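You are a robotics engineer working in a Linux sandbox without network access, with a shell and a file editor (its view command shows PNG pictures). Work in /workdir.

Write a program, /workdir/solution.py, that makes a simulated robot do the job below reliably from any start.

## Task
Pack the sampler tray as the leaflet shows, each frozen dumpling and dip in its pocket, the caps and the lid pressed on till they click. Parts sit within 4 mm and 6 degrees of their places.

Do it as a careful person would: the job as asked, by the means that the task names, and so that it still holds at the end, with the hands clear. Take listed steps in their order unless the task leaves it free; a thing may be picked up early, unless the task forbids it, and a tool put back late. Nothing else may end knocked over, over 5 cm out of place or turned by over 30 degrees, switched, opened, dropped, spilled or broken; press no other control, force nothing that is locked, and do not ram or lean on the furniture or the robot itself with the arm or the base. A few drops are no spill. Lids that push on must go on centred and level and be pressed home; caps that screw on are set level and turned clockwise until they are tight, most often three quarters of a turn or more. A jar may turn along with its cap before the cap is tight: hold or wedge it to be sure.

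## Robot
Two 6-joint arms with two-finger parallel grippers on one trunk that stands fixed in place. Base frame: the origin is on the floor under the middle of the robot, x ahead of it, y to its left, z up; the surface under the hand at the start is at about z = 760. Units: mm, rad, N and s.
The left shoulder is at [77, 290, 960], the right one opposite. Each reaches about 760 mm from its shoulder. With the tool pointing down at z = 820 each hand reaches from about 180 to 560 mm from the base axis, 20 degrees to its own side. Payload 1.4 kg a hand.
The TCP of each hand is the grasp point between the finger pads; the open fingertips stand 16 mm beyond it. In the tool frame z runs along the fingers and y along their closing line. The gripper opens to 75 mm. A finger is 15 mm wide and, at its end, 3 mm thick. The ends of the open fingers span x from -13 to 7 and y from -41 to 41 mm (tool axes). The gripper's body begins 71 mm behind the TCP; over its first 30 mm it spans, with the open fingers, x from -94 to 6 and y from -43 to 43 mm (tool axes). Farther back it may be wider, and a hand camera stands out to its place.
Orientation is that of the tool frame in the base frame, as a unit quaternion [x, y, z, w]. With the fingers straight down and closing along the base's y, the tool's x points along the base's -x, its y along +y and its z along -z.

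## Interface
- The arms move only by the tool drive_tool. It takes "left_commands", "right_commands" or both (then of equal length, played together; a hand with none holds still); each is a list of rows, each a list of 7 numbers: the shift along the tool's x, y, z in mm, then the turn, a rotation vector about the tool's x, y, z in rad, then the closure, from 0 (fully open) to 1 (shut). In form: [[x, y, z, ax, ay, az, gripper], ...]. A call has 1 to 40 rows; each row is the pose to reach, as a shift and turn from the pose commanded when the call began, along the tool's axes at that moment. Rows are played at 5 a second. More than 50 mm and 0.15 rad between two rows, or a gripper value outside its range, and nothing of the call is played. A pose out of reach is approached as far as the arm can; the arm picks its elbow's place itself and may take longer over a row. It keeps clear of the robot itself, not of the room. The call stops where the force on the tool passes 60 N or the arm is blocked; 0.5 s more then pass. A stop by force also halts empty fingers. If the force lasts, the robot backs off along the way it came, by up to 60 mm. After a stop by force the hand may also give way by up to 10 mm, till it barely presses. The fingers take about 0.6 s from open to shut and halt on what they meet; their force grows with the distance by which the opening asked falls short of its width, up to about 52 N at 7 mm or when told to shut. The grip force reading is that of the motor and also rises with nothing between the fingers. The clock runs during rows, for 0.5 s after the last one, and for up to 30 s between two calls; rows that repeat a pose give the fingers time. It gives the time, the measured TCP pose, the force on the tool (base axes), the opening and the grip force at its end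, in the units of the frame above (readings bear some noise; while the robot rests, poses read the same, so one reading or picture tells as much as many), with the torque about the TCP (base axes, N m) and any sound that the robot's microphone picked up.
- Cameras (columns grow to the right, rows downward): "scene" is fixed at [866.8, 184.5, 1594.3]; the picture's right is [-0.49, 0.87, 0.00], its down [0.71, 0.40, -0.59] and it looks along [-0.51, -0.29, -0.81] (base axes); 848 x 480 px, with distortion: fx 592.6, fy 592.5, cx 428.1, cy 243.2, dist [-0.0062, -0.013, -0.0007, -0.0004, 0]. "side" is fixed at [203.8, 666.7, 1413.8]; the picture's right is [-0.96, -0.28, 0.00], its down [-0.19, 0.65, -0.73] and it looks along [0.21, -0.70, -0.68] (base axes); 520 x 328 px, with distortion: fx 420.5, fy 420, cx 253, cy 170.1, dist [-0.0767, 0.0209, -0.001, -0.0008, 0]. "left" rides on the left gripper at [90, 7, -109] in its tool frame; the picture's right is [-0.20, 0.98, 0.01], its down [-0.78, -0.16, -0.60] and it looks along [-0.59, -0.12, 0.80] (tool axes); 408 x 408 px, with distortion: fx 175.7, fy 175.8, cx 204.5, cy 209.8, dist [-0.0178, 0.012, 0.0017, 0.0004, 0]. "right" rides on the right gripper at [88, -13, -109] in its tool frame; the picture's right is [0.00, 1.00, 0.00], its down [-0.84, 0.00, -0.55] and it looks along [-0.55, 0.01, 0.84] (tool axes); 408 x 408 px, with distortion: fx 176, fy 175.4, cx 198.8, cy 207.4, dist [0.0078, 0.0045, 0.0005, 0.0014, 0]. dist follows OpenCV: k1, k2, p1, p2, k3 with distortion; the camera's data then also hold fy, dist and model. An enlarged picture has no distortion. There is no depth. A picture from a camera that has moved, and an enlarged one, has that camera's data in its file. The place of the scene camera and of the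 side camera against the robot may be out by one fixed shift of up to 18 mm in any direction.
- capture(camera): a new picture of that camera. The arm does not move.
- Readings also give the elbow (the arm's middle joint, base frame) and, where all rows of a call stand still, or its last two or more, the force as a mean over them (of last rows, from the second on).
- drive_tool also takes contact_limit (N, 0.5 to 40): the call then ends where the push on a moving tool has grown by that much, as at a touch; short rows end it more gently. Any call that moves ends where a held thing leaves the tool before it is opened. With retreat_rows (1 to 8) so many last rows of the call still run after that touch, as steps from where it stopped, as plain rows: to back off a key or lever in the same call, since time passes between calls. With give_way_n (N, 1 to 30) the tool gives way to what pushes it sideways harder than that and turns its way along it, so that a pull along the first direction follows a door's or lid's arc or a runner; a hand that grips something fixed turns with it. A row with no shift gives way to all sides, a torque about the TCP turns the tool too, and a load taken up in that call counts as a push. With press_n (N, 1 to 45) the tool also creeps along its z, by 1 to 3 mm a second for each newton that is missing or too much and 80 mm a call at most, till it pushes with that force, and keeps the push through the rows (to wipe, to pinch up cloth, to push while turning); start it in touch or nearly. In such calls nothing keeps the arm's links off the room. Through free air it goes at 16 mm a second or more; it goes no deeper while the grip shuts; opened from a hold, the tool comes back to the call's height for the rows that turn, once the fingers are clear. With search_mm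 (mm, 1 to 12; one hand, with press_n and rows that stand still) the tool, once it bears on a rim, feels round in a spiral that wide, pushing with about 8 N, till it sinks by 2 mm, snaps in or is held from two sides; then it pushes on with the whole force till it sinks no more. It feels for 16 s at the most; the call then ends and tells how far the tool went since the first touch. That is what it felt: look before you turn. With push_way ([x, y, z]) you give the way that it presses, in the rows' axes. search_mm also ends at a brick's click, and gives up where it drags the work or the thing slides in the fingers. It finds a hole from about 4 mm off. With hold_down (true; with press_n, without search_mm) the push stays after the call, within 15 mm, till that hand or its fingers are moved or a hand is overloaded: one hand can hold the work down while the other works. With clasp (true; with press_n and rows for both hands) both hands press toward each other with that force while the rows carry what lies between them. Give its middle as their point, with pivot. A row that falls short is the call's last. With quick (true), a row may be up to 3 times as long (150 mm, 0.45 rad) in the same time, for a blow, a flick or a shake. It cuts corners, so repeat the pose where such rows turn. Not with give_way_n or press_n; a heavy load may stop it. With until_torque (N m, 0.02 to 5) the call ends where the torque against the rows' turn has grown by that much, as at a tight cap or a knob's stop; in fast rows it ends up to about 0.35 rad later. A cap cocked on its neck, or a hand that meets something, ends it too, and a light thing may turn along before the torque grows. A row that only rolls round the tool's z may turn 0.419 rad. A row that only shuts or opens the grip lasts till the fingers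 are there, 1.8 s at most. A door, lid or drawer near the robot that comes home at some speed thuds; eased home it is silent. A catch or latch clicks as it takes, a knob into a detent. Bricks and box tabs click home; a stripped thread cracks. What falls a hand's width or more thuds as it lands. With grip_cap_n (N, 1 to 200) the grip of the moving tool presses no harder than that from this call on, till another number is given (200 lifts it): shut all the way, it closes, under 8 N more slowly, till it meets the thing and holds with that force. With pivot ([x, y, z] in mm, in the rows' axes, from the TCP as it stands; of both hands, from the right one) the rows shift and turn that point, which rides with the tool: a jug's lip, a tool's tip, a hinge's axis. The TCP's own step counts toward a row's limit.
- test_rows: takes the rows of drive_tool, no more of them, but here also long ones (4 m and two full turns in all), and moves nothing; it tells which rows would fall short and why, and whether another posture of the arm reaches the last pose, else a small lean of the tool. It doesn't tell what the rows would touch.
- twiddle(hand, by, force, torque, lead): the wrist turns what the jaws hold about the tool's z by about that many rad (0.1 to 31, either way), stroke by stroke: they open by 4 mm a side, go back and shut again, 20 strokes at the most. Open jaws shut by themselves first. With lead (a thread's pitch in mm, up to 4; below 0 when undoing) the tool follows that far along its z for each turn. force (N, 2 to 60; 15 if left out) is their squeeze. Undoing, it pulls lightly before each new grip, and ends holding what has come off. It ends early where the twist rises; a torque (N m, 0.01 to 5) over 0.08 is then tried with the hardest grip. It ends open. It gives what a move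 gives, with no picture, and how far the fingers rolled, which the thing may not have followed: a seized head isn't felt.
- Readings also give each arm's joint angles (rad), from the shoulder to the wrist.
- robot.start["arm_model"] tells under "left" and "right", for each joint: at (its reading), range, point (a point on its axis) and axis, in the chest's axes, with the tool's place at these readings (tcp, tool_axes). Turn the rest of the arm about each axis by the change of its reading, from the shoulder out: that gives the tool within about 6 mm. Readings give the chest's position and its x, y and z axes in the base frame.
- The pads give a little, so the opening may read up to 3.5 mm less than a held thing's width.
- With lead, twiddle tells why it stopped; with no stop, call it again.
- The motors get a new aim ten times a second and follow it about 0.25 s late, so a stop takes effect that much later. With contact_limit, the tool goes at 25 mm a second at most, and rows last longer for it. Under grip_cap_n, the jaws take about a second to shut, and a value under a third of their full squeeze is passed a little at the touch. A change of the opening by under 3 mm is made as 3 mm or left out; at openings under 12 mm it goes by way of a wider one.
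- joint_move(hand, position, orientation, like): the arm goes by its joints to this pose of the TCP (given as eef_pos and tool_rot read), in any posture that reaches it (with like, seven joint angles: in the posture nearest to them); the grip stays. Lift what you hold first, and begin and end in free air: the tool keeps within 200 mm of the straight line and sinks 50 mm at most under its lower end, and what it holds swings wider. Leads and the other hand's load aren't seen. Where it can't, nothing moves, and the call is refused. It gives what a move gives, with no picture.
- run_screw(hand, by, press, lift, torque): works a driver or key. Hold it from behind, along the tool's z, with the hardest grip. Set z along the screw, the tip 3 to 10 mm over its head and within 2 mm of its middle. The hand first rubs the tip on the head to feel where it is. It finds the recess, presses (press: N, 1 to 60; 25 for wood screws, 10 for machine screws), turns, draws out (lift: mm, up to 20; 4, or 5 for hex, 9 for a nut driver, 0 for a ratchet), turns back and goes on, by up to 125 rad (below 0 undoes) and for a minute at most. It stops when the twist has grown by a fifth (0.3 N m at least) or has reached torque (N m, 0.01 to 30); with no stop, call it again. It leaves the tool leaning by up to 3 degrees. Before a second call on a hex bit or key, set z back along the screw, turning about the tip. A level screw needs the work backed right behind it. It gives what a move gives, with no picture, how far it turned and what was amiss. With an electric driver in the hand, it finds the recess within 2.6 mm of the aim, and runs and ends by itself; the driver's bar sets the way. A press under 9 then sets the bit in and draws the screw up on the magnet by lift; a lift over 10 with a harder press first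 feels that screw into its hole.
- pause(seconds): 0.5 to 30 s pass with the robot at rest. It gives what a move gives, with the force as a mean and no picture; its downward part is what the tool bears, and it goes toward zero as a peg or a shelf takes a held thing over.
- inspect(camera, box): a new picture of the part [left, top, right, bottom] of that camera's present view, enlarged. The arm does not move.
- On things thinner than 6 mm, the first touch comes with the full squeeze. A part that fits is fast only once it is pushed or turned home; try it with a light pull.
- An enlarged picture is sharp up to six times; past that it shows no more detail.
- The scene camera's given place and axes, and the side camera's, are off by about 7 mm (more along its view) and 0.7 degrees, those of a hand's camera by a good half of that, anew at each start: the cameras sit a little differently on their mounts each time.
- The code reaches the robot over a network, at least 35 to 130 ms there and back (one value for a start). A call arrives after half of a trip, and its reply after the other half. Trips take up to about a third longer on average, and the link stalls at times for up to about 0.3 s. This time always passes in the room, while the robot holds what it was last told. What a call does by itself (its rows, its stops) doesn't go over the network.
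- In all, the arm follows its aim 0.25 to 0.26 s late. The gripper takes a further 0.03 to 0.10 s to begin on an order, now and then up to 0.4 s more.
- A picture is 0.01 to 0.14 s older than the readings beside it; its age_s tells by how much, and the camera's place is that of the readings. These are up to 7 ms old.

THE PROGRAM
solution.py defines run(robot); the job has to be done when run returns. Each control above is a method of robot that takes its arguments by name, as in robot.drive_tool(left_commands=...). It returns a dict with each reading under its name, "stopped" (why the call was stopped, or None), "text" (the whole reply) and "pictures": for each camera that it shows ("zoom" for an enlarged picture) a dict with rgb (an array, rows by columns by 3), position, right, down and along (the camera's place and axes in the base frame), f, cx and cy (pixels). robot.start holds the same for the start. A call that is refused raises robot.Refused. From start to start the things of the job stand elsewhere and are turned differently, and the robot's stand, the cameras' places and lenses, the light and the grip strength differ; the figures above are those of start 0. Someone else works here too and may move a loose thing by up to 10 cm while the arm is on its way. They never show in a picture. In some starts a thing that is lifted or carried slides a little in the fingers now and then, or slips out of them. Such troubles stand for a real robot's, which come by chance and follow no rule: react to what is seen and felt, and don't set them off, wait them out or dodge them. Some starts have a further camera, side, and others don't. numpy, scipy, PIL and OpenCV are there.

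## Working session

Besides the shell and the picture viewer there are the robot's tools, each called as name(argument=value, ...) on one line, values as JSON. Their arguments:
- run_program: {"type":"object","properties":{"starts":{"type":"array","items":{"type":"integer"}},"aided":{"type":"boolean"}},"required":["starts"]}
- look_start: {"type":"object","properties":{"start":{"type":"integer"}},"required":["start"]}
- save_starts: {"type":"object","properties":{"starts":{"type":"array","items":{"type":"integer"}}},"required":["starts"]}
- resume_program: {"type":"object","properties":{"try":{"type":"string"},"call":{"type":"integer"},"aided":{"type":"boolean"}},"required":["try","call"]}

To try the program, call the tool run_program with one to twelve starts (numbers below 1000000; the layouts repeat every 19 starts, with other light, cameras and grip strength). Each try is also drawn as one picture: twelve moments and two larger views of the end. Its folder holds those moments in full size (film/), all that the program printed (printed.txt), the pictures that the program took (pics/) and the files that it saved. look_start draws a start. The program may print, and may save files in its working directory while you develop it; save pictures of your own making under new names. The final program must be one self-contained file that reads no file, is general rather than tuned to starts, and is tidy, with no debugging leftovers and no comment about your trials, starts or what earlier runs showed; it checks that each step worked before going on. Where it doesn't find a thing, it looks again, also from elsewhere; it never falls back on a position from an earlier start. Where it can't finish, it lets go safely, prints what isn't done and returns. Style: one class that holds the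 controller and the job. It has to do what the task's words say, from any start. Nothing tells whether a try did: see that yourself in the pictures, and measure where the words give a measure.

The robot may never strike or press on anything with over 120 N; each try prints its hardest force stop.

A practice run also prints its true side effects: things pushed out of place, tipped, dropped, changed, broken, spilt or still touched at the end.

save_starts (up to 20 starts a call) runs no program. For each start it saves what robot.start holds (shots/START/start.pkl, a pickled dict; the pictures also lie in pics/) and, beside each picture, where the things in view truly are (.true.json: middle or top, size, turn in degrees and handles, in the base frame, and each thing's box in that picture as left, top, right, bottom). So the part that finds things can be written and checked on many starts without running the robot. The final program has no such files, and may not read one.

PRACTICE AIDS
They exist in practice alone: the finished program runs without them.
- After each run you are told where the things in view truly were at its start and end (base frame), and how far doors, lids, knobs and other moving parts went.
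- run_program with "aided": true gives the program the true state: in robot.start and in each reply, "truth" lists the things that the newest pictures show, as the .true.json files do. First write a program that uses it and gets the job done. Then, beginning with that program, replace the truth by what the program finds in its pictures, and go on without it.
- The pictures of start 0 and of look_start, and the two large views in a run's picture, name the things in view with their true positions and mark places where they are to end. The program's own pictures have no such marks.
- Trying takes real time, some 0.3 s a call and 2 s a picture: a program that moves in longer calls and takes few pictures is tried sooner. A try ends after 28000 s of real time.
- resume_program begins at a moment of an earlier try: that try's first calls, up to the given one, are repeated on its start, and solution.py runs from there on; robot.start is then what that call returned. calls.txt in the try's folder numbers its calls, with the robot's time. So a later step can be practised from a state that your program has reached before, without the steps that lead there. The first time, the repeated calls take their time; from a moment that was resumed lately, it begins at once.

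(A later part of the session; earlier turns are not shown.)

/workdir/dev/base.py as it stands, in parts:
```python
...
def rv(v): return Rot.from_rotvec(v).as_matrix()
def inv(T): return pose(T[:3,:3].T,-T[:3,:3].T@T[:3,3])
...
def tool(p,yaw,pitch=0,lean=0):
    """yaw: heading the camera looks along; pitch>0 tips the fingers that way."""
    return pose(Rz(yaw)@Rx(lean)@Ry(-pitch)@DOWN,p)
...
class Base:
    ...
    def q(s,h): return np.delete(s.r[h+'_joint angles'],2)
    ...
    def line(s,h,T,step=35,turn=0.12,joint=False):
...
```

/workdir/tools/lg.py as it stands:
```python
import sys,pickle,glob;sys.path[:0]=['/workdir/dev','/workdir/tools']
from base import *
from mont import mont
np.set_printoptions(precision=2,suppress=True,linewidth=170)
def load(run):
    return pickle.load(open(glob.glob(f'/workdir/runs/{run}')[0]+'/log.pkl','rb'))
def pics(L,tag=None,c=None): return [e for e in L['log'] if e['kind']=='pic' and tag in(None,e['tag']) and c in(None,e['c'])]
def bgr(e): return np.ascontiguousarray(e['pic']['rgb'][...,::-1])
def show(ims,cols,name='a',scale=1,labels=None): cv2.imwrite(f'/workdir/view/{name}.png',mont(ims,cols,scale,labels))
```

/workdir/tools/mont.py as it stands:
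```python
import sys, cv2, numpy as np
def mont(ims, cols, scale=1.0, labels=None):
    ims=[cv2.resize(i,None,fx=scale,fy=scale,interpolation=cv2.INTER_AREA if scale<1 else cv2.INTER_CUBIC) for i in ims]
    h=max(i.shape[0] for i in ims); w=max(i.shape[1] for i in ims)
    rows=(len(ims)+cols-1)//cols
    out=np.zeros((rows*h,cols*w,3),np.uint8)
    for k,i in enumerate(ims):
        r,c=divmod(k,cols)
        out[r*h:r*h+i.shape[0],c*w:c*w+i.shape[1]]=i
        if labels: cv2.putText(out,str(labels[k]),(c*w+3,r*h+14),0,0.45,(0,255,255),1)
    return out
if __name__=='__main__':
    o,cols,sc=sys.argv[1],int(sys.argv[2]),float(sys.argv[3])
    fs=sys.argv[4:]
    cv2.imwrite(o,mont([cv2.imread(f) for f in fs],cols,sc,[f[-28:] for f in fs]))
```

```bash
mkdir -p /workdir/src && cd /workdir/src && cat > a_head.py <<'EOF'
"""Pack the dumpling sampler tray as its leaflet shows.

The arms' readings are some degrees off, so the program first calibrates both arms and their
cameras against the edges of the sampler tray. Every part is then found by its outline, looked
at again just before it is gripped, measured in the hand, set down and checked where it lies.
Units are mm, rad, N and s; poses are 4 x 4 matrices.
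"""
from itertools import product
from types import SimpleNamespace

import cv2
import numpy as np
from numpy.lib.stride_tricks import sliding_window_view
from scipy.linalg import block_diag
from scipy.spatial.transform import Rotation

DEG = np.pi / 180
SIDE = {"left": 1.0, "right": -1.0}
OTHER = {"left": "right", "right": "left"}
JOINT_MIN = np.array([-2.583, -1.536, 0.035, -1.536, 0.035, -2.059])
JOINT_MAX = np.array([3.019, 2.059, 3.054, 1.536, 3.107, 2.059])
DEAD_BAND = np.array([0.25, 0.78, 0.65, 0.52, 0.52, 0.42]) * DEG
FINGERS_DOWN = np.diag([-1.0, 1.0, -1.0, 1.0])
WRIST_TO_TCP = np.array([-43.96, 0.0, -166.3])
LINK_MASSES = [(1, (0, 0, 132), 1.4), (2, (130, 0, 50), 1.0), (3, (0, 0, -50), 0.45),
               (4, (0, 0, -10), 0.4), (5, (0, 0, -80), 0.6)]

# The calibration state: the tray's x, y, top z, yaw and scale, then for each arm six joint
# offsets, sags and backlashes and the turn and shift of its camera on the bracket.
ARM_STATE = {"left": slice(5, 29), "right": slice(29, 53)}

# The sampler tray at scale 1, from the middle of its top; +x is the end with the round pockets.
LONG_POCKETS = [(x, y) for y in (43.9, 0.0, -43.9) for x in (-85.05, -23.58, 37.89)]
ROUND_POCKETS = [(93.55, 31.2), (93.55, -31.2)]
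POCKET_DEPTH, LEDGE_DEPTH, TRAY_HEIGHT = 6.5, 7.3, 11.7


def shift(x=0.0, y=0.0, z=0.0):
    """A pure translation; arrays give a stack of poses."""
    place = np.stack(np.broadcast_arrays(x, y, z), -1)
    pose = np.tile(np.eye(4), place.shape[:-1] + (1, 1))
    pose[..., :3, 3] = place
    return pose


def turn(axis, angle):
    """A pure rotation about axis 0, 1 or 2; an array gives a stack of poses."""
    i, j = (axis + 1) % 3, (axis + 2) % 3
    pose = np.zeros(np.shape(angle) + (4, 4))
    pose[..., axis, axis] = pose[..., 3, 3] = 1
    pose[..., i, i] = pose[..., j, j] = np.cos(angle)
    pose[..., j, i] = np.sin(angle)
    pose[..., i, j] = -pose[..., j, i]
    return pose


def nudge(step):
    """The pose for a step: a shift and a rotation vector."""
    pose = shift(*step[:3])
    pose[:3, :3] = cv2.Rodrigues(np.array(step[3:], float))[0]
    return pose


def step_between(start, end):
    """The step, in the axes of start, that leads from one pose to another."""
    move = np.linalg.solve(start, end)
    return np.r_[move[:3, 3], Rotation.from_matrix(move[:3, :3]).as_rotvec()]


def carry(pose, points):
    return np.asarray(points, float) @ pose[:3, :3].T + pose[:3, 3]


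def heading(pose):
    return np.arctan2(pose[1, 0], pose[0, 0])


def unit(vectors):
    return vectors / (np.linalg.norm(vectors, axis=-1, keepdims=True) + 1e-9)


def slopes(function, at, size=1e-5):
    """The Jacobian of a vector function by differences."""
    base = function(at)
    return np.array([function(at + size * e) - base for e in np.eye(len(at))]).T / size


def link_poses(hand, q):
    """The frames of the six links and, last, of the tool."""
    side = SIDE[hand]
    frames = [shift(60, 300 * side, 960) @ turn(2, -side * q[0])]
    for link in (shift(20) @ turn(1, q[1]),
                 shift(z=264) @ turn(1, q[2] - np.pi / 2),
                 shift(245, 0, 60) @ turn(1, q[3] - np.pi / 2),
                 shift(z=-74.04) @ turn(0, side * (q[4] - np.pi / 2)),
                 turn(2, side * q[5]),
                 shift(*WRIST_TO_TCP) @ FINGERS_DOWN):
        frames.append(frames[-1] @ link)
    return frames


def joints_for(hand, tool):
    """Joint angles for a tool pose or a stack of them; NaN where the arm is too short."""
    side = SIDE[hand]
    palm = tool @ FINGERS_DOWN
    wrist = tool[..., :3, 3] - palm[..., :3, :3] @ WRIST_TO_TCP - (60, 300 * side, 960)
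    swing = np.arctan2(wrist[..., 1], wrist[..., 0])
    local = turn(2, -swing) @ palm
    pitch = np.arctan2(local[..., 0, 2], local[..., 2, 2])
    lean = np.arcsin(np.clip(-local[..., 1, 2], -1, 1))
    roll = np.arctan2(local[..., 1, 0], local[..., 1, 1])
    out = np.hypot(wrist[..., 0], wrist[..., 1]) - 20 + 74.04 * np.sin(pitch)
    up = wrist[..., 2] + 74.04 * np.cos(pitch)
    fore = np.hypot(245, 60)
    cosine = (out ** 2 + up ** 2 - 264 ** 2 - fore ** 2) / (2 * 264 * fore)
    bend = np.arccos(np.where(np.abs(cosine) <= 1, cosine, np.nan))
    lift = np.arctan2(out, up) - np.arctan2(fore * np.sin(bend), 264 + fore * cosine)
    elbow = bend + np.arctan2(60, 245)
    return np.stack([-side * swing, lift, elbow, pitch - lift - elbow + np.pi,
                     np.pi / 2 + side * lean, side * roll], -1)


def joint_axes(hand, frames):
    side = SIDE[hand]
    return np.array([sign * frame[:3, axis] for frame, axis, sign
                     in zip(frames, (2, 1, 1, 1, 0, 2), (-side, 1, 1, 1, side, side))])


def arm_jacobian(hand, q):
    """How the tool steps, in its own axes, for a turn of each joint."""
    *frames, tool = link_poses(hand, q)
    axes = joint_axes(hand, frames)
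    levers = tool[:3, 3] - np.array(frames)[:, :3, 3]
    return np.c_[np.cross(axes, levers) @ tool[:3, :3], axes @ tool[:3, :3]].T


def weight_torques(hand, q):
    """The torques (N m) that the arm's own weight puts on its joints."""
    frames = link_poses(hand, q)[:6]
    axes, torques = joint_axes(hand, frames), np.zeros(6)
    for link, middle, mass in LINK_MASSES:
        levers = carry(frames[link], middle) - np.array(frames)[:, :3, 3]
        about = (np.cross(levers, (0, 0, -9.81e-3 * mass)) * axes).sum(1)
        torques[:link + 1] += about[:link + 1]
    return torques


def hand_pose(place, yaw, pitch=0.0, lean=0.0):
    """A tool pose whose camera looks along yaw; pitch tips the fingers that way."""
    return shift(*place) @ turn(2, yaw) @ turn(0, lean) @ turn(1, -pitch) @ FINGERS_DOWN


def rounded_box(half_x, half_y, radius, spacing):
    """Points on a rounded rectangle at z = 0, with their outward normals."""
    points, normals = [], []
    arc = int(np.ceil(radius * np.pi / 2 / spacing))
    inner = np.array([half_x - radius, half_y - radius, 0])
    for angle in (np.arange(4 * arc) + 0.5) * np.pi / 2 / max(arc, 1):
        normals.append(np.array([np.cos(angle), np.sin(angle), 0]))
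        points.append(np.sign(normals[-1]) * inner + radius * normals[-1])
    for axis, sign in product((0, 1), (1, -1)):
        count = int(2 * inner[1 - axis] / spacing + 0.5)
        for along in (2 * np.arange(count) + 1) / max(count, 1) - 1:
            normals.append(sign * np.eye(3)[axis])
            points.append(normals[-1] * (inner + radius) + along * inner * np.eye(3)[1 - axis])
    return np.array(points), np.array(normals)


def corners(xs, ys, zs):
    return np.array(list(product(xs, ys, zs)), float)


def project(view, points):
    """Pixels of base-frame points in a view."""
    local = (np.asarray(points, float) - view.eye[:3, 3]) @ view.eye[:3, :3]
    return view.f * local[..., :2] / np.maximum(local[..., 2:], 1) + view.centre


def cast(view, pixels, height):
    """Where the rays through pixels meet a level plane."""
    flat = (pixels - view.centre) / view.f
    rays = np.c_[flat, np.ones(len(flat))] @ view.eye[:3, :3].T
    return view.eye[:3, 3] + rays * (height - view.eye[2, 3]) / np.minimum(rays[:, 2:], -0.01)


def sample(image, pixels):
    """Interpolated image values at an array of pixels; zero outside."""
    grid = pixels.astype(np.float32).reshape(len(pixels), -1, 2)
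    return cv2.remap(image, grid, None, cv2.INTER_LINEAR).reshape(pixels.shape[:-1] + image.shape[2:])


def blur(image, size):
    return cv2.GaussianBlur(image, (0, 0), size)


EOF
cd /workdir/tools && cat > tips.py <<'EOF'
from lg import *
ims=[]
for run in ['006_start20','006_start29','006_start31','006_start37']:
    L=load(run);cal=pickle.load(open(f'/workdir/runs/{run}/cal.pkl','rb'))
    for h in SIDE:
        x=cal['X'][:30] if h=='left' else cal['X'][30:60];M=cal['M'][h];m=M@pose(rv(x[:3]),M[:3,:3].T@x[3:6])
        for e in [pics(L,'leaf',h)[0],pics(L,'tips',h)[-1]][:]:
            if h=='right' and e['tag']=='tips': continue
            im=cv2.resize(((bgr(e)/255)**.6*255).astype(np.uint8),None,fx=1.25,fy=1.25);g=e['r'][h+'_finger_gap']/2
            parts=[]
            for s in(1,-1):
                parts.append([(a,s*(g+b),16) for a in(-5,5) for b in(0,3)]+[(a,s*(g+b),-20) for a in(-15,6) for b in(0,8)])
                parts.append([(a,s*(g+b),-71) for a in(-45,6) for b in(0,22)]+[(a,s*(g+b),-20) for a in(-15,6) for b in(0,8)])
            parts.append([(a,b,c) for a in(-94,6) for b in(-43,43) for c in(-71,-101)])
            for P in parts:
                uv=project(e['pic'],np.array(P),m)*1.25
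                cv2.polylines(im,[cv2.convexHull(uv.astype(np.int32))],True,(0,0,255),1)
            ims.append(im)
show(ims[:9],3)
EOF
python tips.py
```

```text
(no output)
```

View /workdir/view/a.png

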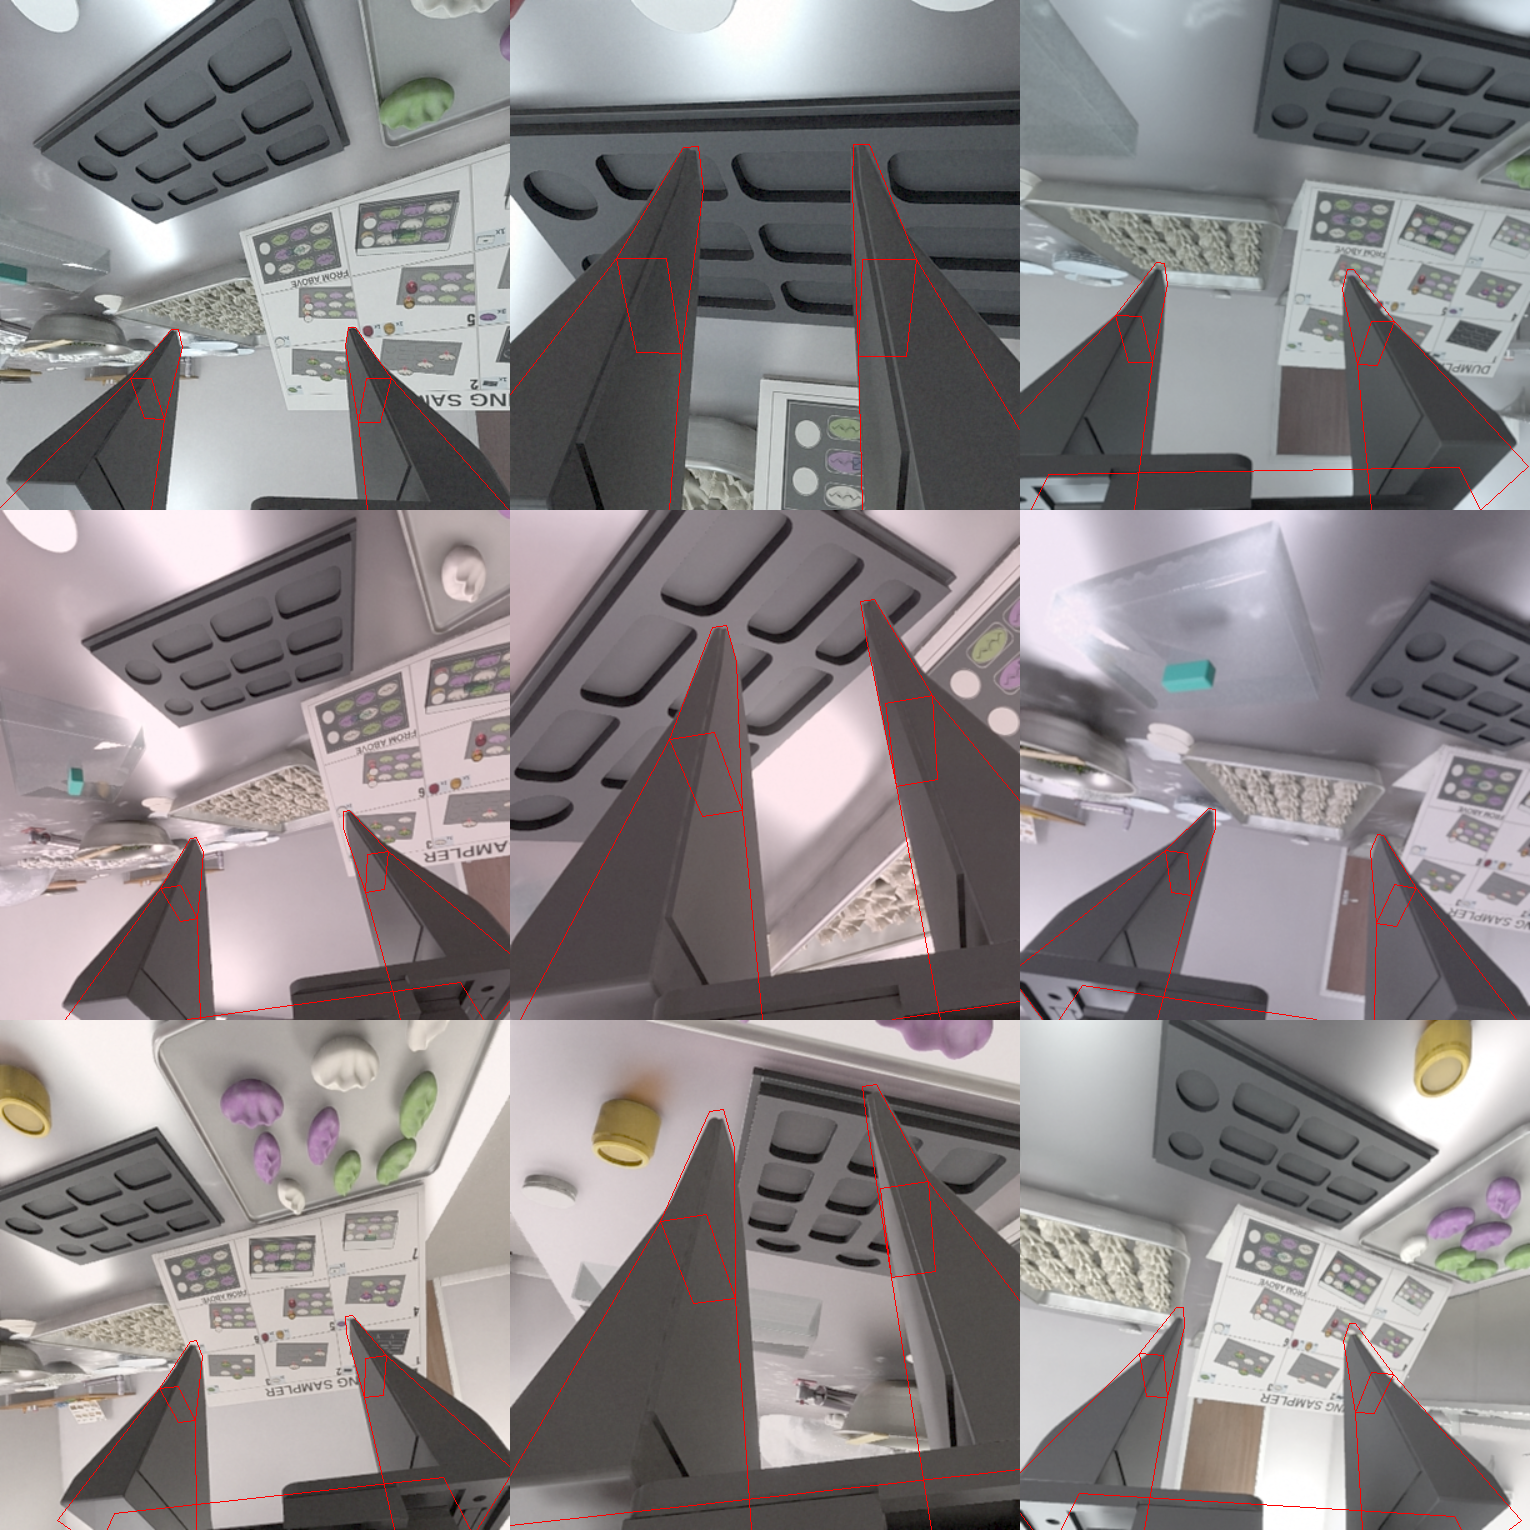

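```bash
cd /workdir/src && cat > b_shapes.py <<'EOF'
def tray_edges():
    """Points and tangents of the tray's edges, their walls' normals and the view they need."""
    edges = []

    def add(ring, middle, z, wall, darker, slant=0.12):
        points, normals = ring
        edges.append(np.c_[points + (*middle, z), darker * np.cross((0, 0, 1), normals),
                           wall * normals, np.full(len(points), slant)])

    for ring, middles in ((rounded_box(27.7, 14.85, 8.85, 7), LONG_POCKETS),
                          (rounded_box(17.55, 17.55, 17.55, 5), ROUND_POCKETS)):
        for middle in middles:
            add(ring, middle, 0, -1, -1)
            add(ring, middle, -POCKET_DEPTH, -1, 1)
    top, foot = rounded_box(121.1, 70.3, 0, 8), rounded_box(125.5, 74.8, 0, 8)
    add(top, (0, 0), 0, 1, 1)
    add(top, (0, 0), 0, -1, -1, 0.8)
    add(top, (0, 0), -LEDGE_DEPTH, 1, -1)
    add(foot, (0, 0), -LEDGE_DEPTH, 1, 1)
    add(foot, (0, 0), -TRAY_HEIGHT, 1, -1)
    return np.split(np.vstack(edges), (3, 6, 9), axis=1)


def hand_blocks(gap):
    """Convex blocks that make up the gripper, in the tool frame; the fingertips come first."""
    def section(side, back, front, thick, z):
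        return corners((back, front), side * (gap / 2 + np.array([0, thick])), [z])

    tip, middle, root = (-5, 5, 3, 16), (-16, 6, 8, -20), (-65, 6, 26, -71)
    blocks = [np.r_[section(side, *low), section(side, *high)]
              for low, high in ((tip, middle), (middle, root)) for side in (1, -1)]
    return blocks + [corners((-94, 8), (-65, 65), (-67, -101))]


def silhouette(cloud, eye, count=60):
    """Points and tangents along the outline of a convex cloud, as seen from a place."""
    rays = cloud - eye
    ahead = unit(rays.mean(0))
    across = unit(np.cross(ahead, np.eye(3)[np.argmin(np.abs(ahead))]))
    flat = rays @ np.c_[across, np.cross(ahead, across)] / (rays @ ahead)[:, None]
    hull = cv2.convexHull(flat.astype(np.float32), clockwise=True, returnPoints=False).ravel()
    hull = np.r_[hull, hull[0]]
    run = np.r_[0, np.cumsum(np.linalg.norm(np.diff(flat[hull], axis=0), axis=1))]
    at = np.interp((np.arange(count) + 0.5) * run[-1] / count, run, np.arange(len(hull)))
    start, end = cloud[hull[at.astype(int)]], cloud[hull[at.astype(int) + 1]]
    return start + (at % 1)[:, None] * (end - start), end - start


TRAY_EDGES = tray_edges()


EOF
cat > c_sight.py <<'EOF'
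class Packer:
    """The controller and the job."""

    def __init__(self, robot):
        self.robot = robot
        self.random = np.random.default_rng(0)
        self.lenses = {name: self.as_view(picture) for name, picture in robot.start["pictures"].items()}
        self.arms = {hand: SimpleNamespace(q=None, way=np.zeros(6), closure=0.0, load=None) for hand in SIDE}
        self.take_readings(robot.start)
        for hand, arm in self.arms.items():
            arm.aim = link_poses(hand, arm.q)[-1]
            arm.mount = np.linalg.solve(arm.aim, self.lenses[hand].eye)
        self.state = np.r_[500, -120, 772, 0, 1, np.zeros(48)]
        droop = np.array([0, 1, -0.65, 1.1, 0, 0]) * 2.5 * DEG
        offsets = np.diag(np.array([1.3, 1.2, 1.2, 3, 3, 4]) * DEG) ** 2 + np.outer(droop, droop)
        others = np.r_[np.array([0.01, 0.08, 0.15, 0.6, 0.6, 0.01] + [0.12] * 6) * DEG, [3.5] * 3, [0.4 * DEG] * 3]
        self.spread = block_diag(np.diag([300, 300, 12, 3, 0.03]) ** 2, *[offsets, np.diag(others ** 2)] * 2)
        self.prior, self.sightings = (self.state, self.spread), []
        self.things = []

    def take_readings(self, reply):
        """Note where the arms are; the finely read TCP sharpens the coarsely read joints."""
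        self.reply = reply
        weights = np.array([10, 10, 10, 1000, 1000, 1000])
        for hand, arm in self.arms.items():
            q = np.delete(reply[hand + "_joint angles"], 2)
            read = nudge(np.r_[reply[hand + "_eef_pos"], Rotation.from_quat(reply[hand + "_tool_rot"]).as_rotvec()])
            miss = step_between(link_poses(hand, q)[-1], read) * weights
            rates = arm_jacobian(hand, q) * weights[:, None]
            q = q + np.linalg.solve(rates.T @ rates + 2500 ** 2 * np.eye(6), rates.T @ miss)
            if arm.q is not None:
                arm.way = np.clip(arm.way + (q - arm.q) / 0.0025, -1, 1)
            arm.q, arm.gap = q, reply[hand + "_finger_gap"]

    # Calibration

    def true_tool(self, hand, q=None, way=None, state=None, torques=None):
        """Where the tool really is at these joint readings (by default, at the present ones)."""
        if q is None:
            q, way = self.arms[hand].q, self.arms[hand].way
        offset, sag, backlash, _ = (self.state if state is None else state)[ARM_STATE[hand]].reshape(4, 6)
        torques = weight_torques(hand, q) if torques is None else torques
        return link_poses(hand, q + offset + sag * torques + backlash * way)[-1]

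    def true_mount(self, hand, state):
        return self.arms[hand].mount @ nudge(state[ARM_STATE[hand]][18:])

    def tray_pose(self, state=None):
        state = self.state if state is None else state
        return shift(*state[:3]) @ turn(2, state[3])

    @property
    def scale(self):
        return self.state[4]

    @property
    def table(self):
        return self.state[2] - TRAY_HEIGHT * self.scale

    def tray_miss(self, view, seen, scale):
        """The step from the tray as seen in a view's axes to the tray as calibrated, and its Jacobian."""
        torques = weight_torques(view.hand, view.q)

        def miss(state):
            eye = self.true_tool(view.hand, view.q, view.way, state, torques) @ self.true_mount(view.hand, state)
            expected = np.linalg.solve(eye, self.tray_pose(state))
            expected[:3, 3] *= scale / state[4]
            return step_between(seen, expected)

        used = np.eye(len(self.state))[np.r_[0:5, ARM_STATE[view.hand]]]
        return miss(self.state), slopes(lambda step: miss(self.state + step @ used), np.zeros(len(used))) @ used

    @staticmethod
    def wobble(rates):
        """The spread of a sighting that no calibration explains."""
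        arm = np.r_[np.array([0.04, 0.04, 0.05, 0.1, 0.1, 0.1]) * DEG, np.zeros(12), [0.2] * 3, np.zeros(3)]
        return rates * np.r_[np.zeros(5), arm, arm] ** 2 @ rates.T

    def calibrate(self):
        """Fit the state to the sightings of the tray."""
        mean, spread = self.prior
        for _ in range(5):
            stiffness = np.linalg.inv(spread)
            pull = stiffness @ (self.state - mean)
            for sighting in self.sightings:
                miss, rates = self.tray_miss(sighting, sighting.seen, sighting.scale)
                soften = rates.T @ np.linalg.inv(np.eye(6) + sighting.fit.stiffness @ self.wobble(rates))
                stiffness += soften @ sighting.fit.stiffness @ rates
                pull += soften @ (sighting.fit.stiffness @ miss + sighting.fit.pull)
            self.spread = np.linalg.inv(stiffness)
            self.state = self.state - self.spread @ pull
            if pull @ self.spread @ pull < 1:
                break

    def loosen_tray(self, distance):
        """Keep what is calibrated, but allow that the tray has since moved by about this much."""
        self.spread = self.spread + np.diag(np.r_[1, 1, 0, 0.006, np.zeros(49)] * distance) ** 2
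        self.prior, self.sightings = (self.state, self.spread), []

    # Pictures

    @staticmethod
    def as_view(picture):
        eye = shift(*picture["position"])
        eye[:3, :3] = Rotation.from_matrix(np.c_[picture["right"], picture["down"], picture["along"]]).as_matrix()
        return SimpleNamespace(rgb=blur(np.float32(picture["rgb"]), 0.7), eye=eye, f=picture["f"], hand=None,
                               centre=np.array([picture["cx"], picture["cy"]]), guides={})

    def lens(self, camera):
        """The whole field of a camera from where it is now."""
        lens = self.lenses[camera]
        if camera in SIDE:
            lens.eye = self.true_tool(camera) @ self.true_mount(camera, self.state)
        return lens

    def look(self, camera, points, margin=8):
        """An enlarged picture of the part of a camera's field that holds these points."""
        lens = self.lens(camera)
        size = np.array(lens.rgb.shape[1::-1])
        limit = size * (1, 0.7 if camera in SIDE else 1)
        pixels = project(lens, points)
        low = np.clip(pixels.min(0) - margin, 0, limit - 70)
        high = np.clip(pixels.max(0) + margin, low + 70, limit)
        reply = self.robot.inspect(camera=camera, box=[int(edge) for edge in (*low, *high)])
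        return self.develop(camera, reply["pictures"]["zoom"])

    def develop(self, camera, picture):
        view = self.as_view(picture)
        view.clear = np.ones(view.rgb.shape[:2], np.float32)
        if camera in SIDE:
            arm = self.arms[camera]
            view.hand, view.q, view.way, view.eye = camera, arm.q, arm.way, self.lens(camera).eye
            view = self.without(view, [carry(self.true_tool(camera), block) for block in hand_blocks(arm.gap)])
        return view

    @staticmethod
    def without(view, clouds):
        """The view with everything behind these convex clouds blanked."""
        clear = view.clear.copy()
        for cloud in clouds:
            hull = cv2.convexHull(np.int32(np.clip(project(view, cloud), -9000, 9000)))
            cv2.fillConvexPoly(clear, hull, 0)
            cv2.polylines(clear, [hull], True, 0, int(2 + view.f / 70))
        return SimpleNamespace(**{**vars(view), "clear": clear})

    def guide(self, view, colour):
        """A picture of how much each pixel is of a colour; it falls across a thing's outline."""
        if colour not in view.guides:
            view.guides[colour] = np.log(view.rgb.mean(2) + 8)
        return view.guides[colour]

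    # Finding outlines

    def tray_outline(self, eye):
        points, tangents, walls, slants = TRAY_EDGES
        rays = eye - points * self.scale
        seen = (rays * walls).sum(1) > slants[:, 0] * rays[:, 2]
        return points[seen] * self.scale, tangents[seen]

    def tray_silhouette(self, eye):
        points, tangents = silhouette(corners((-125, 125), (-74, 74), (-3, -TRAY_HEIGHT)) * self.scale, eye)
        return points, -tangents

    @staticmethod
    def draw(view, outline, pose):
        """An outline's points, their pixels, and the directions in which the guide should fall there."""
        local = np.linalg.solve(view.eye, pose)
        eye = -local[:3, 3] @ local[:3, :3]
        points, tangents = outline(eye)
        normals = unit(np.cross(points - eye, tangents) @ local[:2, :3].T)
        return points, project(view, carry(pose, points)), normals

    def hunt(self, view, colour, outline, poses, height, span, grain):
        """Slide the outlines of nearby poses over the table; returns (score, pose) of the best places."""
        drawn = []
        for pose in poses:
            _, pixels, normals = self.draw(view, outline, pose)
            spots = cast(view, np.r_[project(view, [pose[:3, 3]]), pixels], height)[:, :2]
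            along = cast(view, pixels + normals[:, ::-1] * (1, -1), height)[:, :2] - spots[1:]
            drawn.append((np.int32(np.round((spots[1:] - spots[0]) / grain)), unit(along[:, ::-1] * (1, -1))))
        steps, radius = int(span / grain), min(max(np.abs(spots).max() for spots, _ in drawn), 100)
        ticks = np.arange(-steps - radius, steps + radius + 1) * grain
        middle = cast(view, project(view, [poses[0][:3, 3]]), height)[0]
        grid = project(view, middle + np.stack(np.broadcast_arrays(ticks[:, None], ticks, 0), -1))
        detail = 0.4 * grain * view.f / np.linalg.norm(middle - view.eye[:3, 3])
        fall = -np.stack(np.gradient(sample(blur(self.guide(view, colour), detail), grid)), -1)
        fall *= cv2.erode(np.float32(sample(view.clear, grid) > 0.99), np.ones((3, 3)))[..., None]
        fall = blur(fall / (np.linalg.norm(fall, axis=2, keepdims=True) + 0.05), 0.7)
        windows = sliding_window_view(fall, (2 * steps + 1,) * 2, axis=(0, 1))
        scores = np.array([np.tensordot(np.float32(normals), windows[tuple(np.clip(spots + radius, 0, 2 * radius).T)], 2)
                           / len(spots) for spots, normals in drawn])
        best, found = scores.max(0), []
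        for i, j in np.argwhere((best == cv2.dilate(best, np.ones((9, 9)))) & (best > 0.02)):
            pose = poses[scores[:, i, j].argmax()].copy()
            pose[:3, 3] = cast(view, grid[None, i + radius, j + radius], pose[2, 3])[0]
            found.append((best[i, j], pose))
        return found

    @staticmethod
    def pick_apart(found, distance, count):
        """The poses of the best finds that lie at least this far from each other."""
        kept = []
        for _, pose in sorted(found, key=lambda find: -find[0]):
            if all(np.linalg.norm(pose[:2, 3] - other[:2, 3]) >= distance for other in kept):
                kept.append(pose)
        return kept[:count]

    def trace(self, view, colour, pixels, normals, reach):
        """The likeliest edge within reach along each normal, and how distinct it is (0 to 1)."""
        offsets = np.arange(-int(2 * reach) - 3, int(2 * reach) + 4) / 2
        lines = pixels[:, None] + offsets[:, None] * normals[:, None]
        lines = lines[:, :, None] + np.array([[-1.5], [0], [1.5]]) * (normals[:, ::-1] * (1, -1))[:, None, None]
        rgb, guide = sample(view.rgb, lines).mean(2), sample(self.guide(view, colour), lines).mean(2)
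        change = np.linalg.norm(rgb[:, 2:] - rgb[:, :-2], axis=2)
        before, here, after = change[:, :-2], change[:, 1:-1], change[:, 2:]
        fall = guide[:, :-4] - guide[:, 4:]
        merit = np.clip(fall, 0, 0.45) * ((here > before) & (here >= after))
        merit *= (sample(view.clear, lines).min(2)[:, 2:-2] > 0.99) * np.exp(-0.5 * (offsets[2:-2] / reach) ** 2)
        best = np.arange(len(pixels)), merit.argmax(1)
        bend = np.maximum(2 * here[best] - before[best] - after[best], 1e-6)
        offset = offsets[2:-2][best[1]] + 0.25 * np.clip((after[best] - before[best]) / bend, -1, 1)
        return pixels + offset[:, None] * normals, np.clip(merit[best] / 0.14, 0, 1) ** 2

    def align(self, view, colour, outline, start, spread, slack):
        """Move a pose, within its spread, till its outline lies on edges no more than slack mm away."""
        step, spring = np.zeros(6), np.linalg.inv(spread)
        fit = SimpleNamespace(pose=start, support=0.0, shown=0.0, surprise=0.0)
        reach = max(3, slack * view.f / np.linalg.norm(start[:3, 3] - view.eye[:3, 3]))
        for reach in np.geomspace(reach, 2.5, 6):
            points, pixels, normals = self.draw(view, outline, fit.pose)
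            shown = sample(view.clear, pixels[:, None] + [[-3], [3]] * normals[:, None]).min(1) > 0.99
            if shown.sum() < 12:
                return fit
            points, normals = points[shown], normals[shown]
            edges, weights = self.trace(view, colour, pixels[shown], normals, reach)
            for _ in range(5):
                fit.pose = start @ nudge(step)
                local = np.linalg.solve(view.eye, fit.pose)
                seen = carry(local, points)
                flat = seen[:, :2] / seen[:, 2:]
                miss = ((view.f * flat + view.centre - edges) * normals).sum(1)
                lever = view.f / seen[:, 2:] * np.c_[normals, -(normals * flat).sum(1)] @ local[:3, :3]
                rates = np.c_[lever, np.cross(points, lever)]
                trusted = rates.T * weights ** 2 / (1 + (5 * miss / reach) ** 2)
                fit.stiffness, fit.pull = trusted @ rates, trusted @ miss
                step = step - np.linalg.solve(fit.stiffness + spring, fit.pull + spring @ step)
        fit.support = np.mean((np.abs(miss) < 1) & (weights > 0.3))
        fit.shown, fit.surprise = shown.mean(), np.sqrt(step @ spring @ step)
        return fit

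    def scatter(self, pose, spread, count):
        """A pose and random ones around it."""
        steps = self.random.standard_normal((count, 6)) @ np.linalg.cholesky(spread).T
        return [pose] + [pose @ nudge(step * (0, 0, 1, 1, 1, 1)) for step in steps]

    def tray_spread(self, view):
        """How far the tray may appear in a view from where the calibration expects it."""
        _, rates = self.tray_miss(view, np.linalg.solve(view.eye, self.tray_pose()), self.scale)
        return rates @ self.spread @ rates.T + self.wobble(rates)

    def search_tray(self, view):
        """Look for the tray anywhere in a view; on success the state holds its place."""
        spread = np.diag([15, 15, 15, 3 * DEG, 3 * DEG, 4 * DEG]) ** 2
        height, found, fits = self.state[2], [], []
        for x, y in product(range(340, 700, 120), range(-380, 240, 120)):
            poses = [pose for yaw in np.arange(0, 180, 6) * DEG
                     for pose in self.scatter(shift(x, y, height) @ turn(2, yaw), spread, 3)]
            if sample(view.clear, project(view, carry(poses[0], corners((-60, 60), (-60, 60), [0])))).any():
                found += self.hunt(view, "grey", self.tray_silhouette, poses, height, 66, 6)
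        for rough, flip in product(self.pick_apart(found, 25, 4), (0, np.pi)):
            poses = self.scatter(rough @ turn(2, flip), spread, 100)
            for pose in self.pick_apart(self.hunt(view, "grey", self.tray_outline, poses, height, 25, 2.5), 5, 1):
                fits.append(self.align(view, "grey", self.tray_outline, pose, spread * 4, 6))
        best = max(fits, key=lambda fit: fit.support * (fit.shown > 0.6), default=None)
        if best is None or best.support < 0.7 or best.shown < 0.6:
            return False
        self.state = np.r_[best.pose[:2, 3], height, heading(best.pose), self.state[4:]]
        self.loosen_tray(100)
        self.add_sighting(view, best)
        return True

    def sight_tray(self, view):
        """Fit the tray near its expected place and, if it shows well, calibrate on it."""
        expected, spread = self.tray_pose(), self.tray_spread(view)
        fit = self.align(view, "grey", self.tray_outline, expected, spread * 4, 5)
        if fit.support < 0.8:
            poses = self.scatter(expected, spread * 1.5, 150)
            span = np.clip(3 * np.sqrt(spread[0, 0] + spread[1, 1]), 15, 90)
            for pose in self.pick_apart(self.hunt(view, "grey", self.tray_outline, poses, self.state[2], span, 2.5), 5, 3):
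                fit = max(fit, self.align(view, "grey", self.tray_outline, pose, spread * 4, 6), key=lambda f: f.support)
        step = step_between(expected, fit.pose)
        fit.surprise = np.sqrt(step @ np.linalg.solve(spread, step))
        view.fit = fit
        if fit.support < 0.7 or fit.shown < 0.15 or fit.surprise > 8:
            return False
        self.add_sighting(view, fit)
        return True

    def add_sighting(self, view, fit):
        seen = np.linalg.solve(view.eye, fit.pose)
        self.sightings.append(SimpleNamespace(hand=view.hand, q=view.q, way=view.way, seen=seen, scale=self.scale, fit=fit))
        self.calibrate()
        seen = seen.copy()
        seen[:3, 3] *= self.scale / self.sightings[-1].scale
        view.eye[:] = self.tray_pose() @ np.linalg.inv(seen)
        view.fit = fit

EOF
cd /workdir/tools && cat > off.py <<'EOF'
import sys,glob,pickle,time,os
os.environ['OMP_NUM_THREADS']='1';os.environ['OPENBLAS_NUM_THREADS']='1'
sys.path[:0]=['/workdir/tools']
from mont import mont
for f in sorted(glob.glob('/workdir/src/[a-y]_*.py')): SRC=globals().get('SRC','')+open(f).read()
open('/tmp/cat%d.py'%os.getpid(),'w').write(SRC)
exec(compile(SRC,'/tmp/cat%d.py'%os.getpid(),'exec'))
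cv2.setNumThreads(1)
np.set_printoptions(precision=2,suppress=True,linewidth=170)
def load(run): return pickle.load(open(glob.glob(f'/workdir/runs/{run}')[0]+'/log.pkl','rb'))
def pics(L,tag=None,c=None): return [e for e in L['log'] if e['kind']=='pic' and tag in(None,e['tag']) and c in(None,e['c'])]
def show(ims,cols,name='a',scale=1,labels=None): cv2.imwrite(f'/workdir/view/{name}.png',mont(ims,cols,scale,labels))
def img(v,g=.7): return np.ascontiguousarray(((v.rgb[...,::-1]/255)**g*255*(.8+.2*v.clear[...,None])).astype(np.uint8))
def over(im,P,v,outline,pose,col=(0,0,255)):
    _,px,n=P.draw(v,outline,pose)
    for a,b in zip(np.clip(px,-999,9999),n): cv2.line(im,tuple(np.int32(a*16)),tuple(np.int32((a+1.5*b)*16)),col,1,cv2.LINE_AA,4)
    return im
def replay(L,P):
    for e in L['log']:
        if e['kind']=='move': P.take_readings(e['r'])
        else: yield e,P.develop(e['c'],e['pic'])
EOF
cat > t_cal.py <<'EOF'
from off import *
bad=[];lab=[]
for run in sys.argv[2:]:
    L=load('006_start'+run);P=Packer(SimpleNamespace(start=L['start']));known=False;out=[];t=time.time();n=0
    for e,v in replay(L,P):
        if e['c'] not in SIDE or e['tag']in('tips','group'): continue
        if e['tag']=='wide' and abs(v.eye[1,3])>300: continue
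        if not known: good=known=P.search_tray(v);out.append('S%.2f %.0fs'%(v.fit.support if good else 0,time.time()-t))
        else: good=P.sight_tray(v);out.append('%s%d/%d/%.1f'%('' if good else '!',v.fit.support*100,v.fit.shown*100,v.fit.surprise))
        if not good and (not known or v.fit.shown>.15): bad.append(over(img(v),P,v,P.tray_outline,v.fit.pose) if known else img(v));lab.append(run+' '+out[-1])
    tr=[t for t in L['start']['truth'] if 'black' in t['name']][0]
    print(run,' '.join(out));print('   ',P.state[:3]-tr['centre']-[0,0,6],round((P.state[3]/DEG-tr['yaw']+180)%360-180,1),round(P.scale*251,1),tr['size'][0],'%.0fs'%(time.time()-t),[P.state[s][:6]/DEG for s in ARM_STATE.values()])
    pickle.dump((P.state,P.spread),open(f'/workdir/runs/006_start{run}/state.pkl','wb'))
if bad: show(bad[:12],4,sys.argv[1],1,lab)
EOF
(python t_cal.py a 20 22 24 26 27 28 > /tmp/a.txt 2>&1 &) ; python t_cal.py b 29 31 32 33 34 37; sleep 20; cat /tmp/a.txt
```

```text
29 S0.87 1s 87/77/0.4 95/100/1.7 96/94/1.5 88/80/2.2 96/80/1.5 95/93/1.0 95/94/1.4 93/75/1.9 94/97/1.8 95/89/1.4 95/47/1.3 95/77/1.0 !0/0/0.0 83/93/1.0 87/72/1.9 95/95/2.8 85/85/2.3 90/91/2.2 88/85/1.7 94/98/2.4 91/90/1.6 93/73/2.3 91/88/1.7 86/48/3.9 86/94/1.7
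    [-0.37  1.26  1.68] 0.0 245.6 246.0 7s [array([-0.09, -0.56,  0.19,  0.85,  0.37,  1.86]), array([ 0.54, -0.13, -0.31,  0.14,  0.88, -1.21])]
31 S0.82 1s !59/18/0.1 92/93/1.4 89/82/3.0 94/98/2.4 91/98/1.5 92/85/2.7 89/77/1.8 90/82/2.7 92/82/1.8 94/81/1.3 90/86/2.0 89/72/2.6 88/79/1.0 90/84/0.4 96/98/2.0 96/85/3.0 75/80/4.0 83/88/1.5 95/93/3.8 81/78/2.8 84/74/3.4 94/75/3.8 77/78/2.3 82/77/3.0 93/69/2.6
    [-8.29 -3.82  2.5 ] -0.1 237.9 238.0 7s [array([ 0.35, -0.37, -0.62,  1.61, -0.23,  0.6 ]), array([-0.67,  0.03, -1.01,  3.42, -0.5 , -3.02])]
32 S0.89 1s !55/12/0.6 83/81/1.5 90/81/2.6 83/80/3.1 93/81/2.6 90/90/2.3 89/84/1.9 95/89/1.2 94/83/0.9 93/84/1.9 82/71/2.5 91/75/1.1 98/60/2.1 97/98/0.9 95/53/1.5 89/77/2.7 96/99/2.0 88/89/4.0 88/93/2.5 86/84/1.0 90/90/1.6 95/80/1.7 81/81/3.2 94/72/2.3 95/75/2.3
    [ 5.29 12.81  0.95] 1.5 243.5 244.0 6s [array([-2.28, -0.46,  1.31,  1.21, -1.21, -1.97]), array([ 1.98, -0.5 ,  0.13, -2.66,  0.82,  1.28])]
33 S0.88 1s !0/0/0.0 !58/12/32.1
    [17.4  -3.95 -7.45] 1.2 247.6 242.0 2s [array([ 0.  ,  0.55, -0.52,  1.95,  1.84, -0.97]), array([0., 0., 0., 0., 0., 0.])]
34 S0.87 1s !0/0/0.0 93/72/2.0 92/77/1.6 84/90/2.4 91/83/1.2 92/79/2.4 93/73/1.6 90/80/2.2 96/77/2.1 95/84/2.4 90/75/1.3 84/71/1.8 82/68/1.0 83/94/0.3 91/100/1.6 96/91/3.5 92/77/1.6 91/78/2.7 91/88/3.1 93/80/2.1 93/91/4.0 95/87/1.1 94/83/2.3 95/74/1.0 87/93/1.9
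    [-9.59  5.39  3.64] 0.2 243.6 245.0 5s [array([ 0.37, -0.43,  0.09,  3.55,  3.12,  2.55]), array([ 0.17, -0.84,  0.5 ,  1.66, -0.42,  0.79])]
37 S0.94 1s !0/0/0.0 96/17/1.7 95/56/2.6 96/90/3.0 92/95/1.4 98/76/4.2 90/90/1.7 89/95/3.7 97/86/2.2 97/92/2.1 95/86/3.1 97/79/1.9 95/79/0.8 96/62/0.7 100/17/1.4 95/88/1.5 96/91/2.2 93/94/1.5 94/92/2.1 90/94/1.7 96/92/2.6 94/95/1.6 95/92/1.5 95/96/2.3 96/97/2.0
    [ 2.18  2.97 -0.31] 0.2 240.0 240.0 6s [array([ 0.38, -1.27,  0.79, -0.82,  2.37,  1.14]), array([ 0.2 , -0.33, -0.15, -0.44,  0.12,  1.37])]
20 S0.86 1s 84/52/0.2 93/94/2.1 94/96/2.1 92/96/1.9 96/86/1.5 97/77/1.5 96/100/0.7 96/98/2.3 96/93/1.6 96/92/1.0 96/86/2.1 96/69/1.4 91/28/1.3 94/88/0.6 96/83/2.3 93/87/4.1 88/83/2.7 80/92/3.0 94/83/2.2 95/64/2.2 85/79/2.8 95/87/3.1 85/86/2.3 89/87/2.0 94/70/1.8
    [-2.61 -4.58  1.02] -0.5 255.3 256.0 6s [array([ 0.72, -0.21, -0.29,  0.62,  0.61, -2.35]), array([-0.62, -0.7 ,  0.46,  0.88, -0.41, -3.95])]
22 S0.93 1s !0/0/0.0 95/84/1.7 89/91/2.1 96/90/1.5 96/90/1.3 94/78/1.4 94/79/2.3 94/79/0.9 96/96/1.4 96/80/0.9 94/100/1.6 90/85/2.5 94/54/2.0 95/94/0.8 96/86/2.4 97/94/2.3 89/90/3.4 93/96/2.1 89/79/1.1 95/87/2.2 89/98/2.3 87/91/2.1 84/93/2.0 94/83/3.3 95/82/3.8
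    [-15.33  -6.71   2.97] -0.6 250.0 250.0 7s [array([ 1.37, -0.79,  0.09,  2.92,  1.58,  2.97]), array([-0.94, -0.32,  0.1 ,  4.46, -0.2 , -3.32])]
24 S0.80 1s 83/73/0.5 84/75/2.7 79/92/2.6 85/93/1.3 89/94/1.6 91/99/3.3 90/98/2.1 88/91/3.5 92/92/3.3 87/96/2.9 85/86/3.2 92/100/1.6 !20/17/6.9 87/92/1.2 90/82/1.6 92/100/1.2 90/98/1.1 91/98/1.4 96/91/1.6 92/87/2.3 96/100/1.7 91/88/0.5 93/92/1.6 90/86/1.7 95/97/0.8
    [18.99 -5.73 -1.58] -0.6 240.7 241.0 7s [array([ 0.38, -0.55,  0.44, -4.71,  1.31,  6.59]), array([-0.8 , -0.46,  0.21, -3.25,  0.31, -0.15])]
26 S0.86 1s !0/0/0.0 93/90/2.8 86/83/2.9 76/39/3.6 93/83/0.7 85/86/2.8 88/100/7.2 95/89/2.2 89/58/2.7 90/94/4.1 92/60/3.0 93/64/3.6 89/64/1.9 95/90/0.7 94/71/2.1 93/94/2.5 89/97/2.9 94/92/3.3 96/100/2.8 93/90/2.6 85/89/3.2 93/82/2.2 94/92/2.6 90/78/3.3 91/96/7.3
    [13.15  7.8  -1.26] 1.1 241.1 241.0 6s [array([-2.32, -0.19,  0.03, -0.33, -2.72,  2.56]), array([ 1.43, -0.99,  0.77, -4.45,  1.13, -0.69])]
27 S0.91 1s !0/0/0.0 97/46/2.7 94/92/2.9 94/100/1.7 93/88/2.8 87/75/1.7 92/85/3.3 90/76/1.5 94/80/2.5 90/52/1.4 94/64/1.7 88/61/2.8 86/91/2.1 87/71/0.7 92/67/1.8 91/88/1.6 85/69/1.4 91/94/2.2 83/96/1.6 88/93/1.7 87/96/0.9 75/86/1.9 91/78/2.6 85/84/1.7 86/67/1.9
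    [-11.24   4.74   3.57] 1.3 237.1 239.0 6s [array([-1.15, -0.89,  0.75,  5.41, -0.42,  4.21]), array([ 2.11, -1.01,  0.56,  1.65,  2.84, -1.43])]
28 S0.92 1s !0/0/0.0 89/30/5.2 90/65/2.0 76/64/1.3 89/94/3.1 93/73/1.9 95/75/1.6 90/68/3.0 86/62/1.3 96/82/4.2 90/89/2.3 94/79/3.5 94/93/2.7 93/45/1.2 95/51/2.1 96/95/2.2 97/87/1.1 95/83/1.4 86/74/1.8 91/90/1.5 95/79/3.0 91/84/1.6 86/86/2.2 87/77/1.8 96/72/1.7
    [-11.86  -5.61   3.4 ] -1.4 255.6 257.0 6s [array([ 1.45, -0.75,  0.35,  0.07,  1.42, -2.22]), array([-1.68, -0.34,  0.21,  3.35, -0.81,  5.63])]
```

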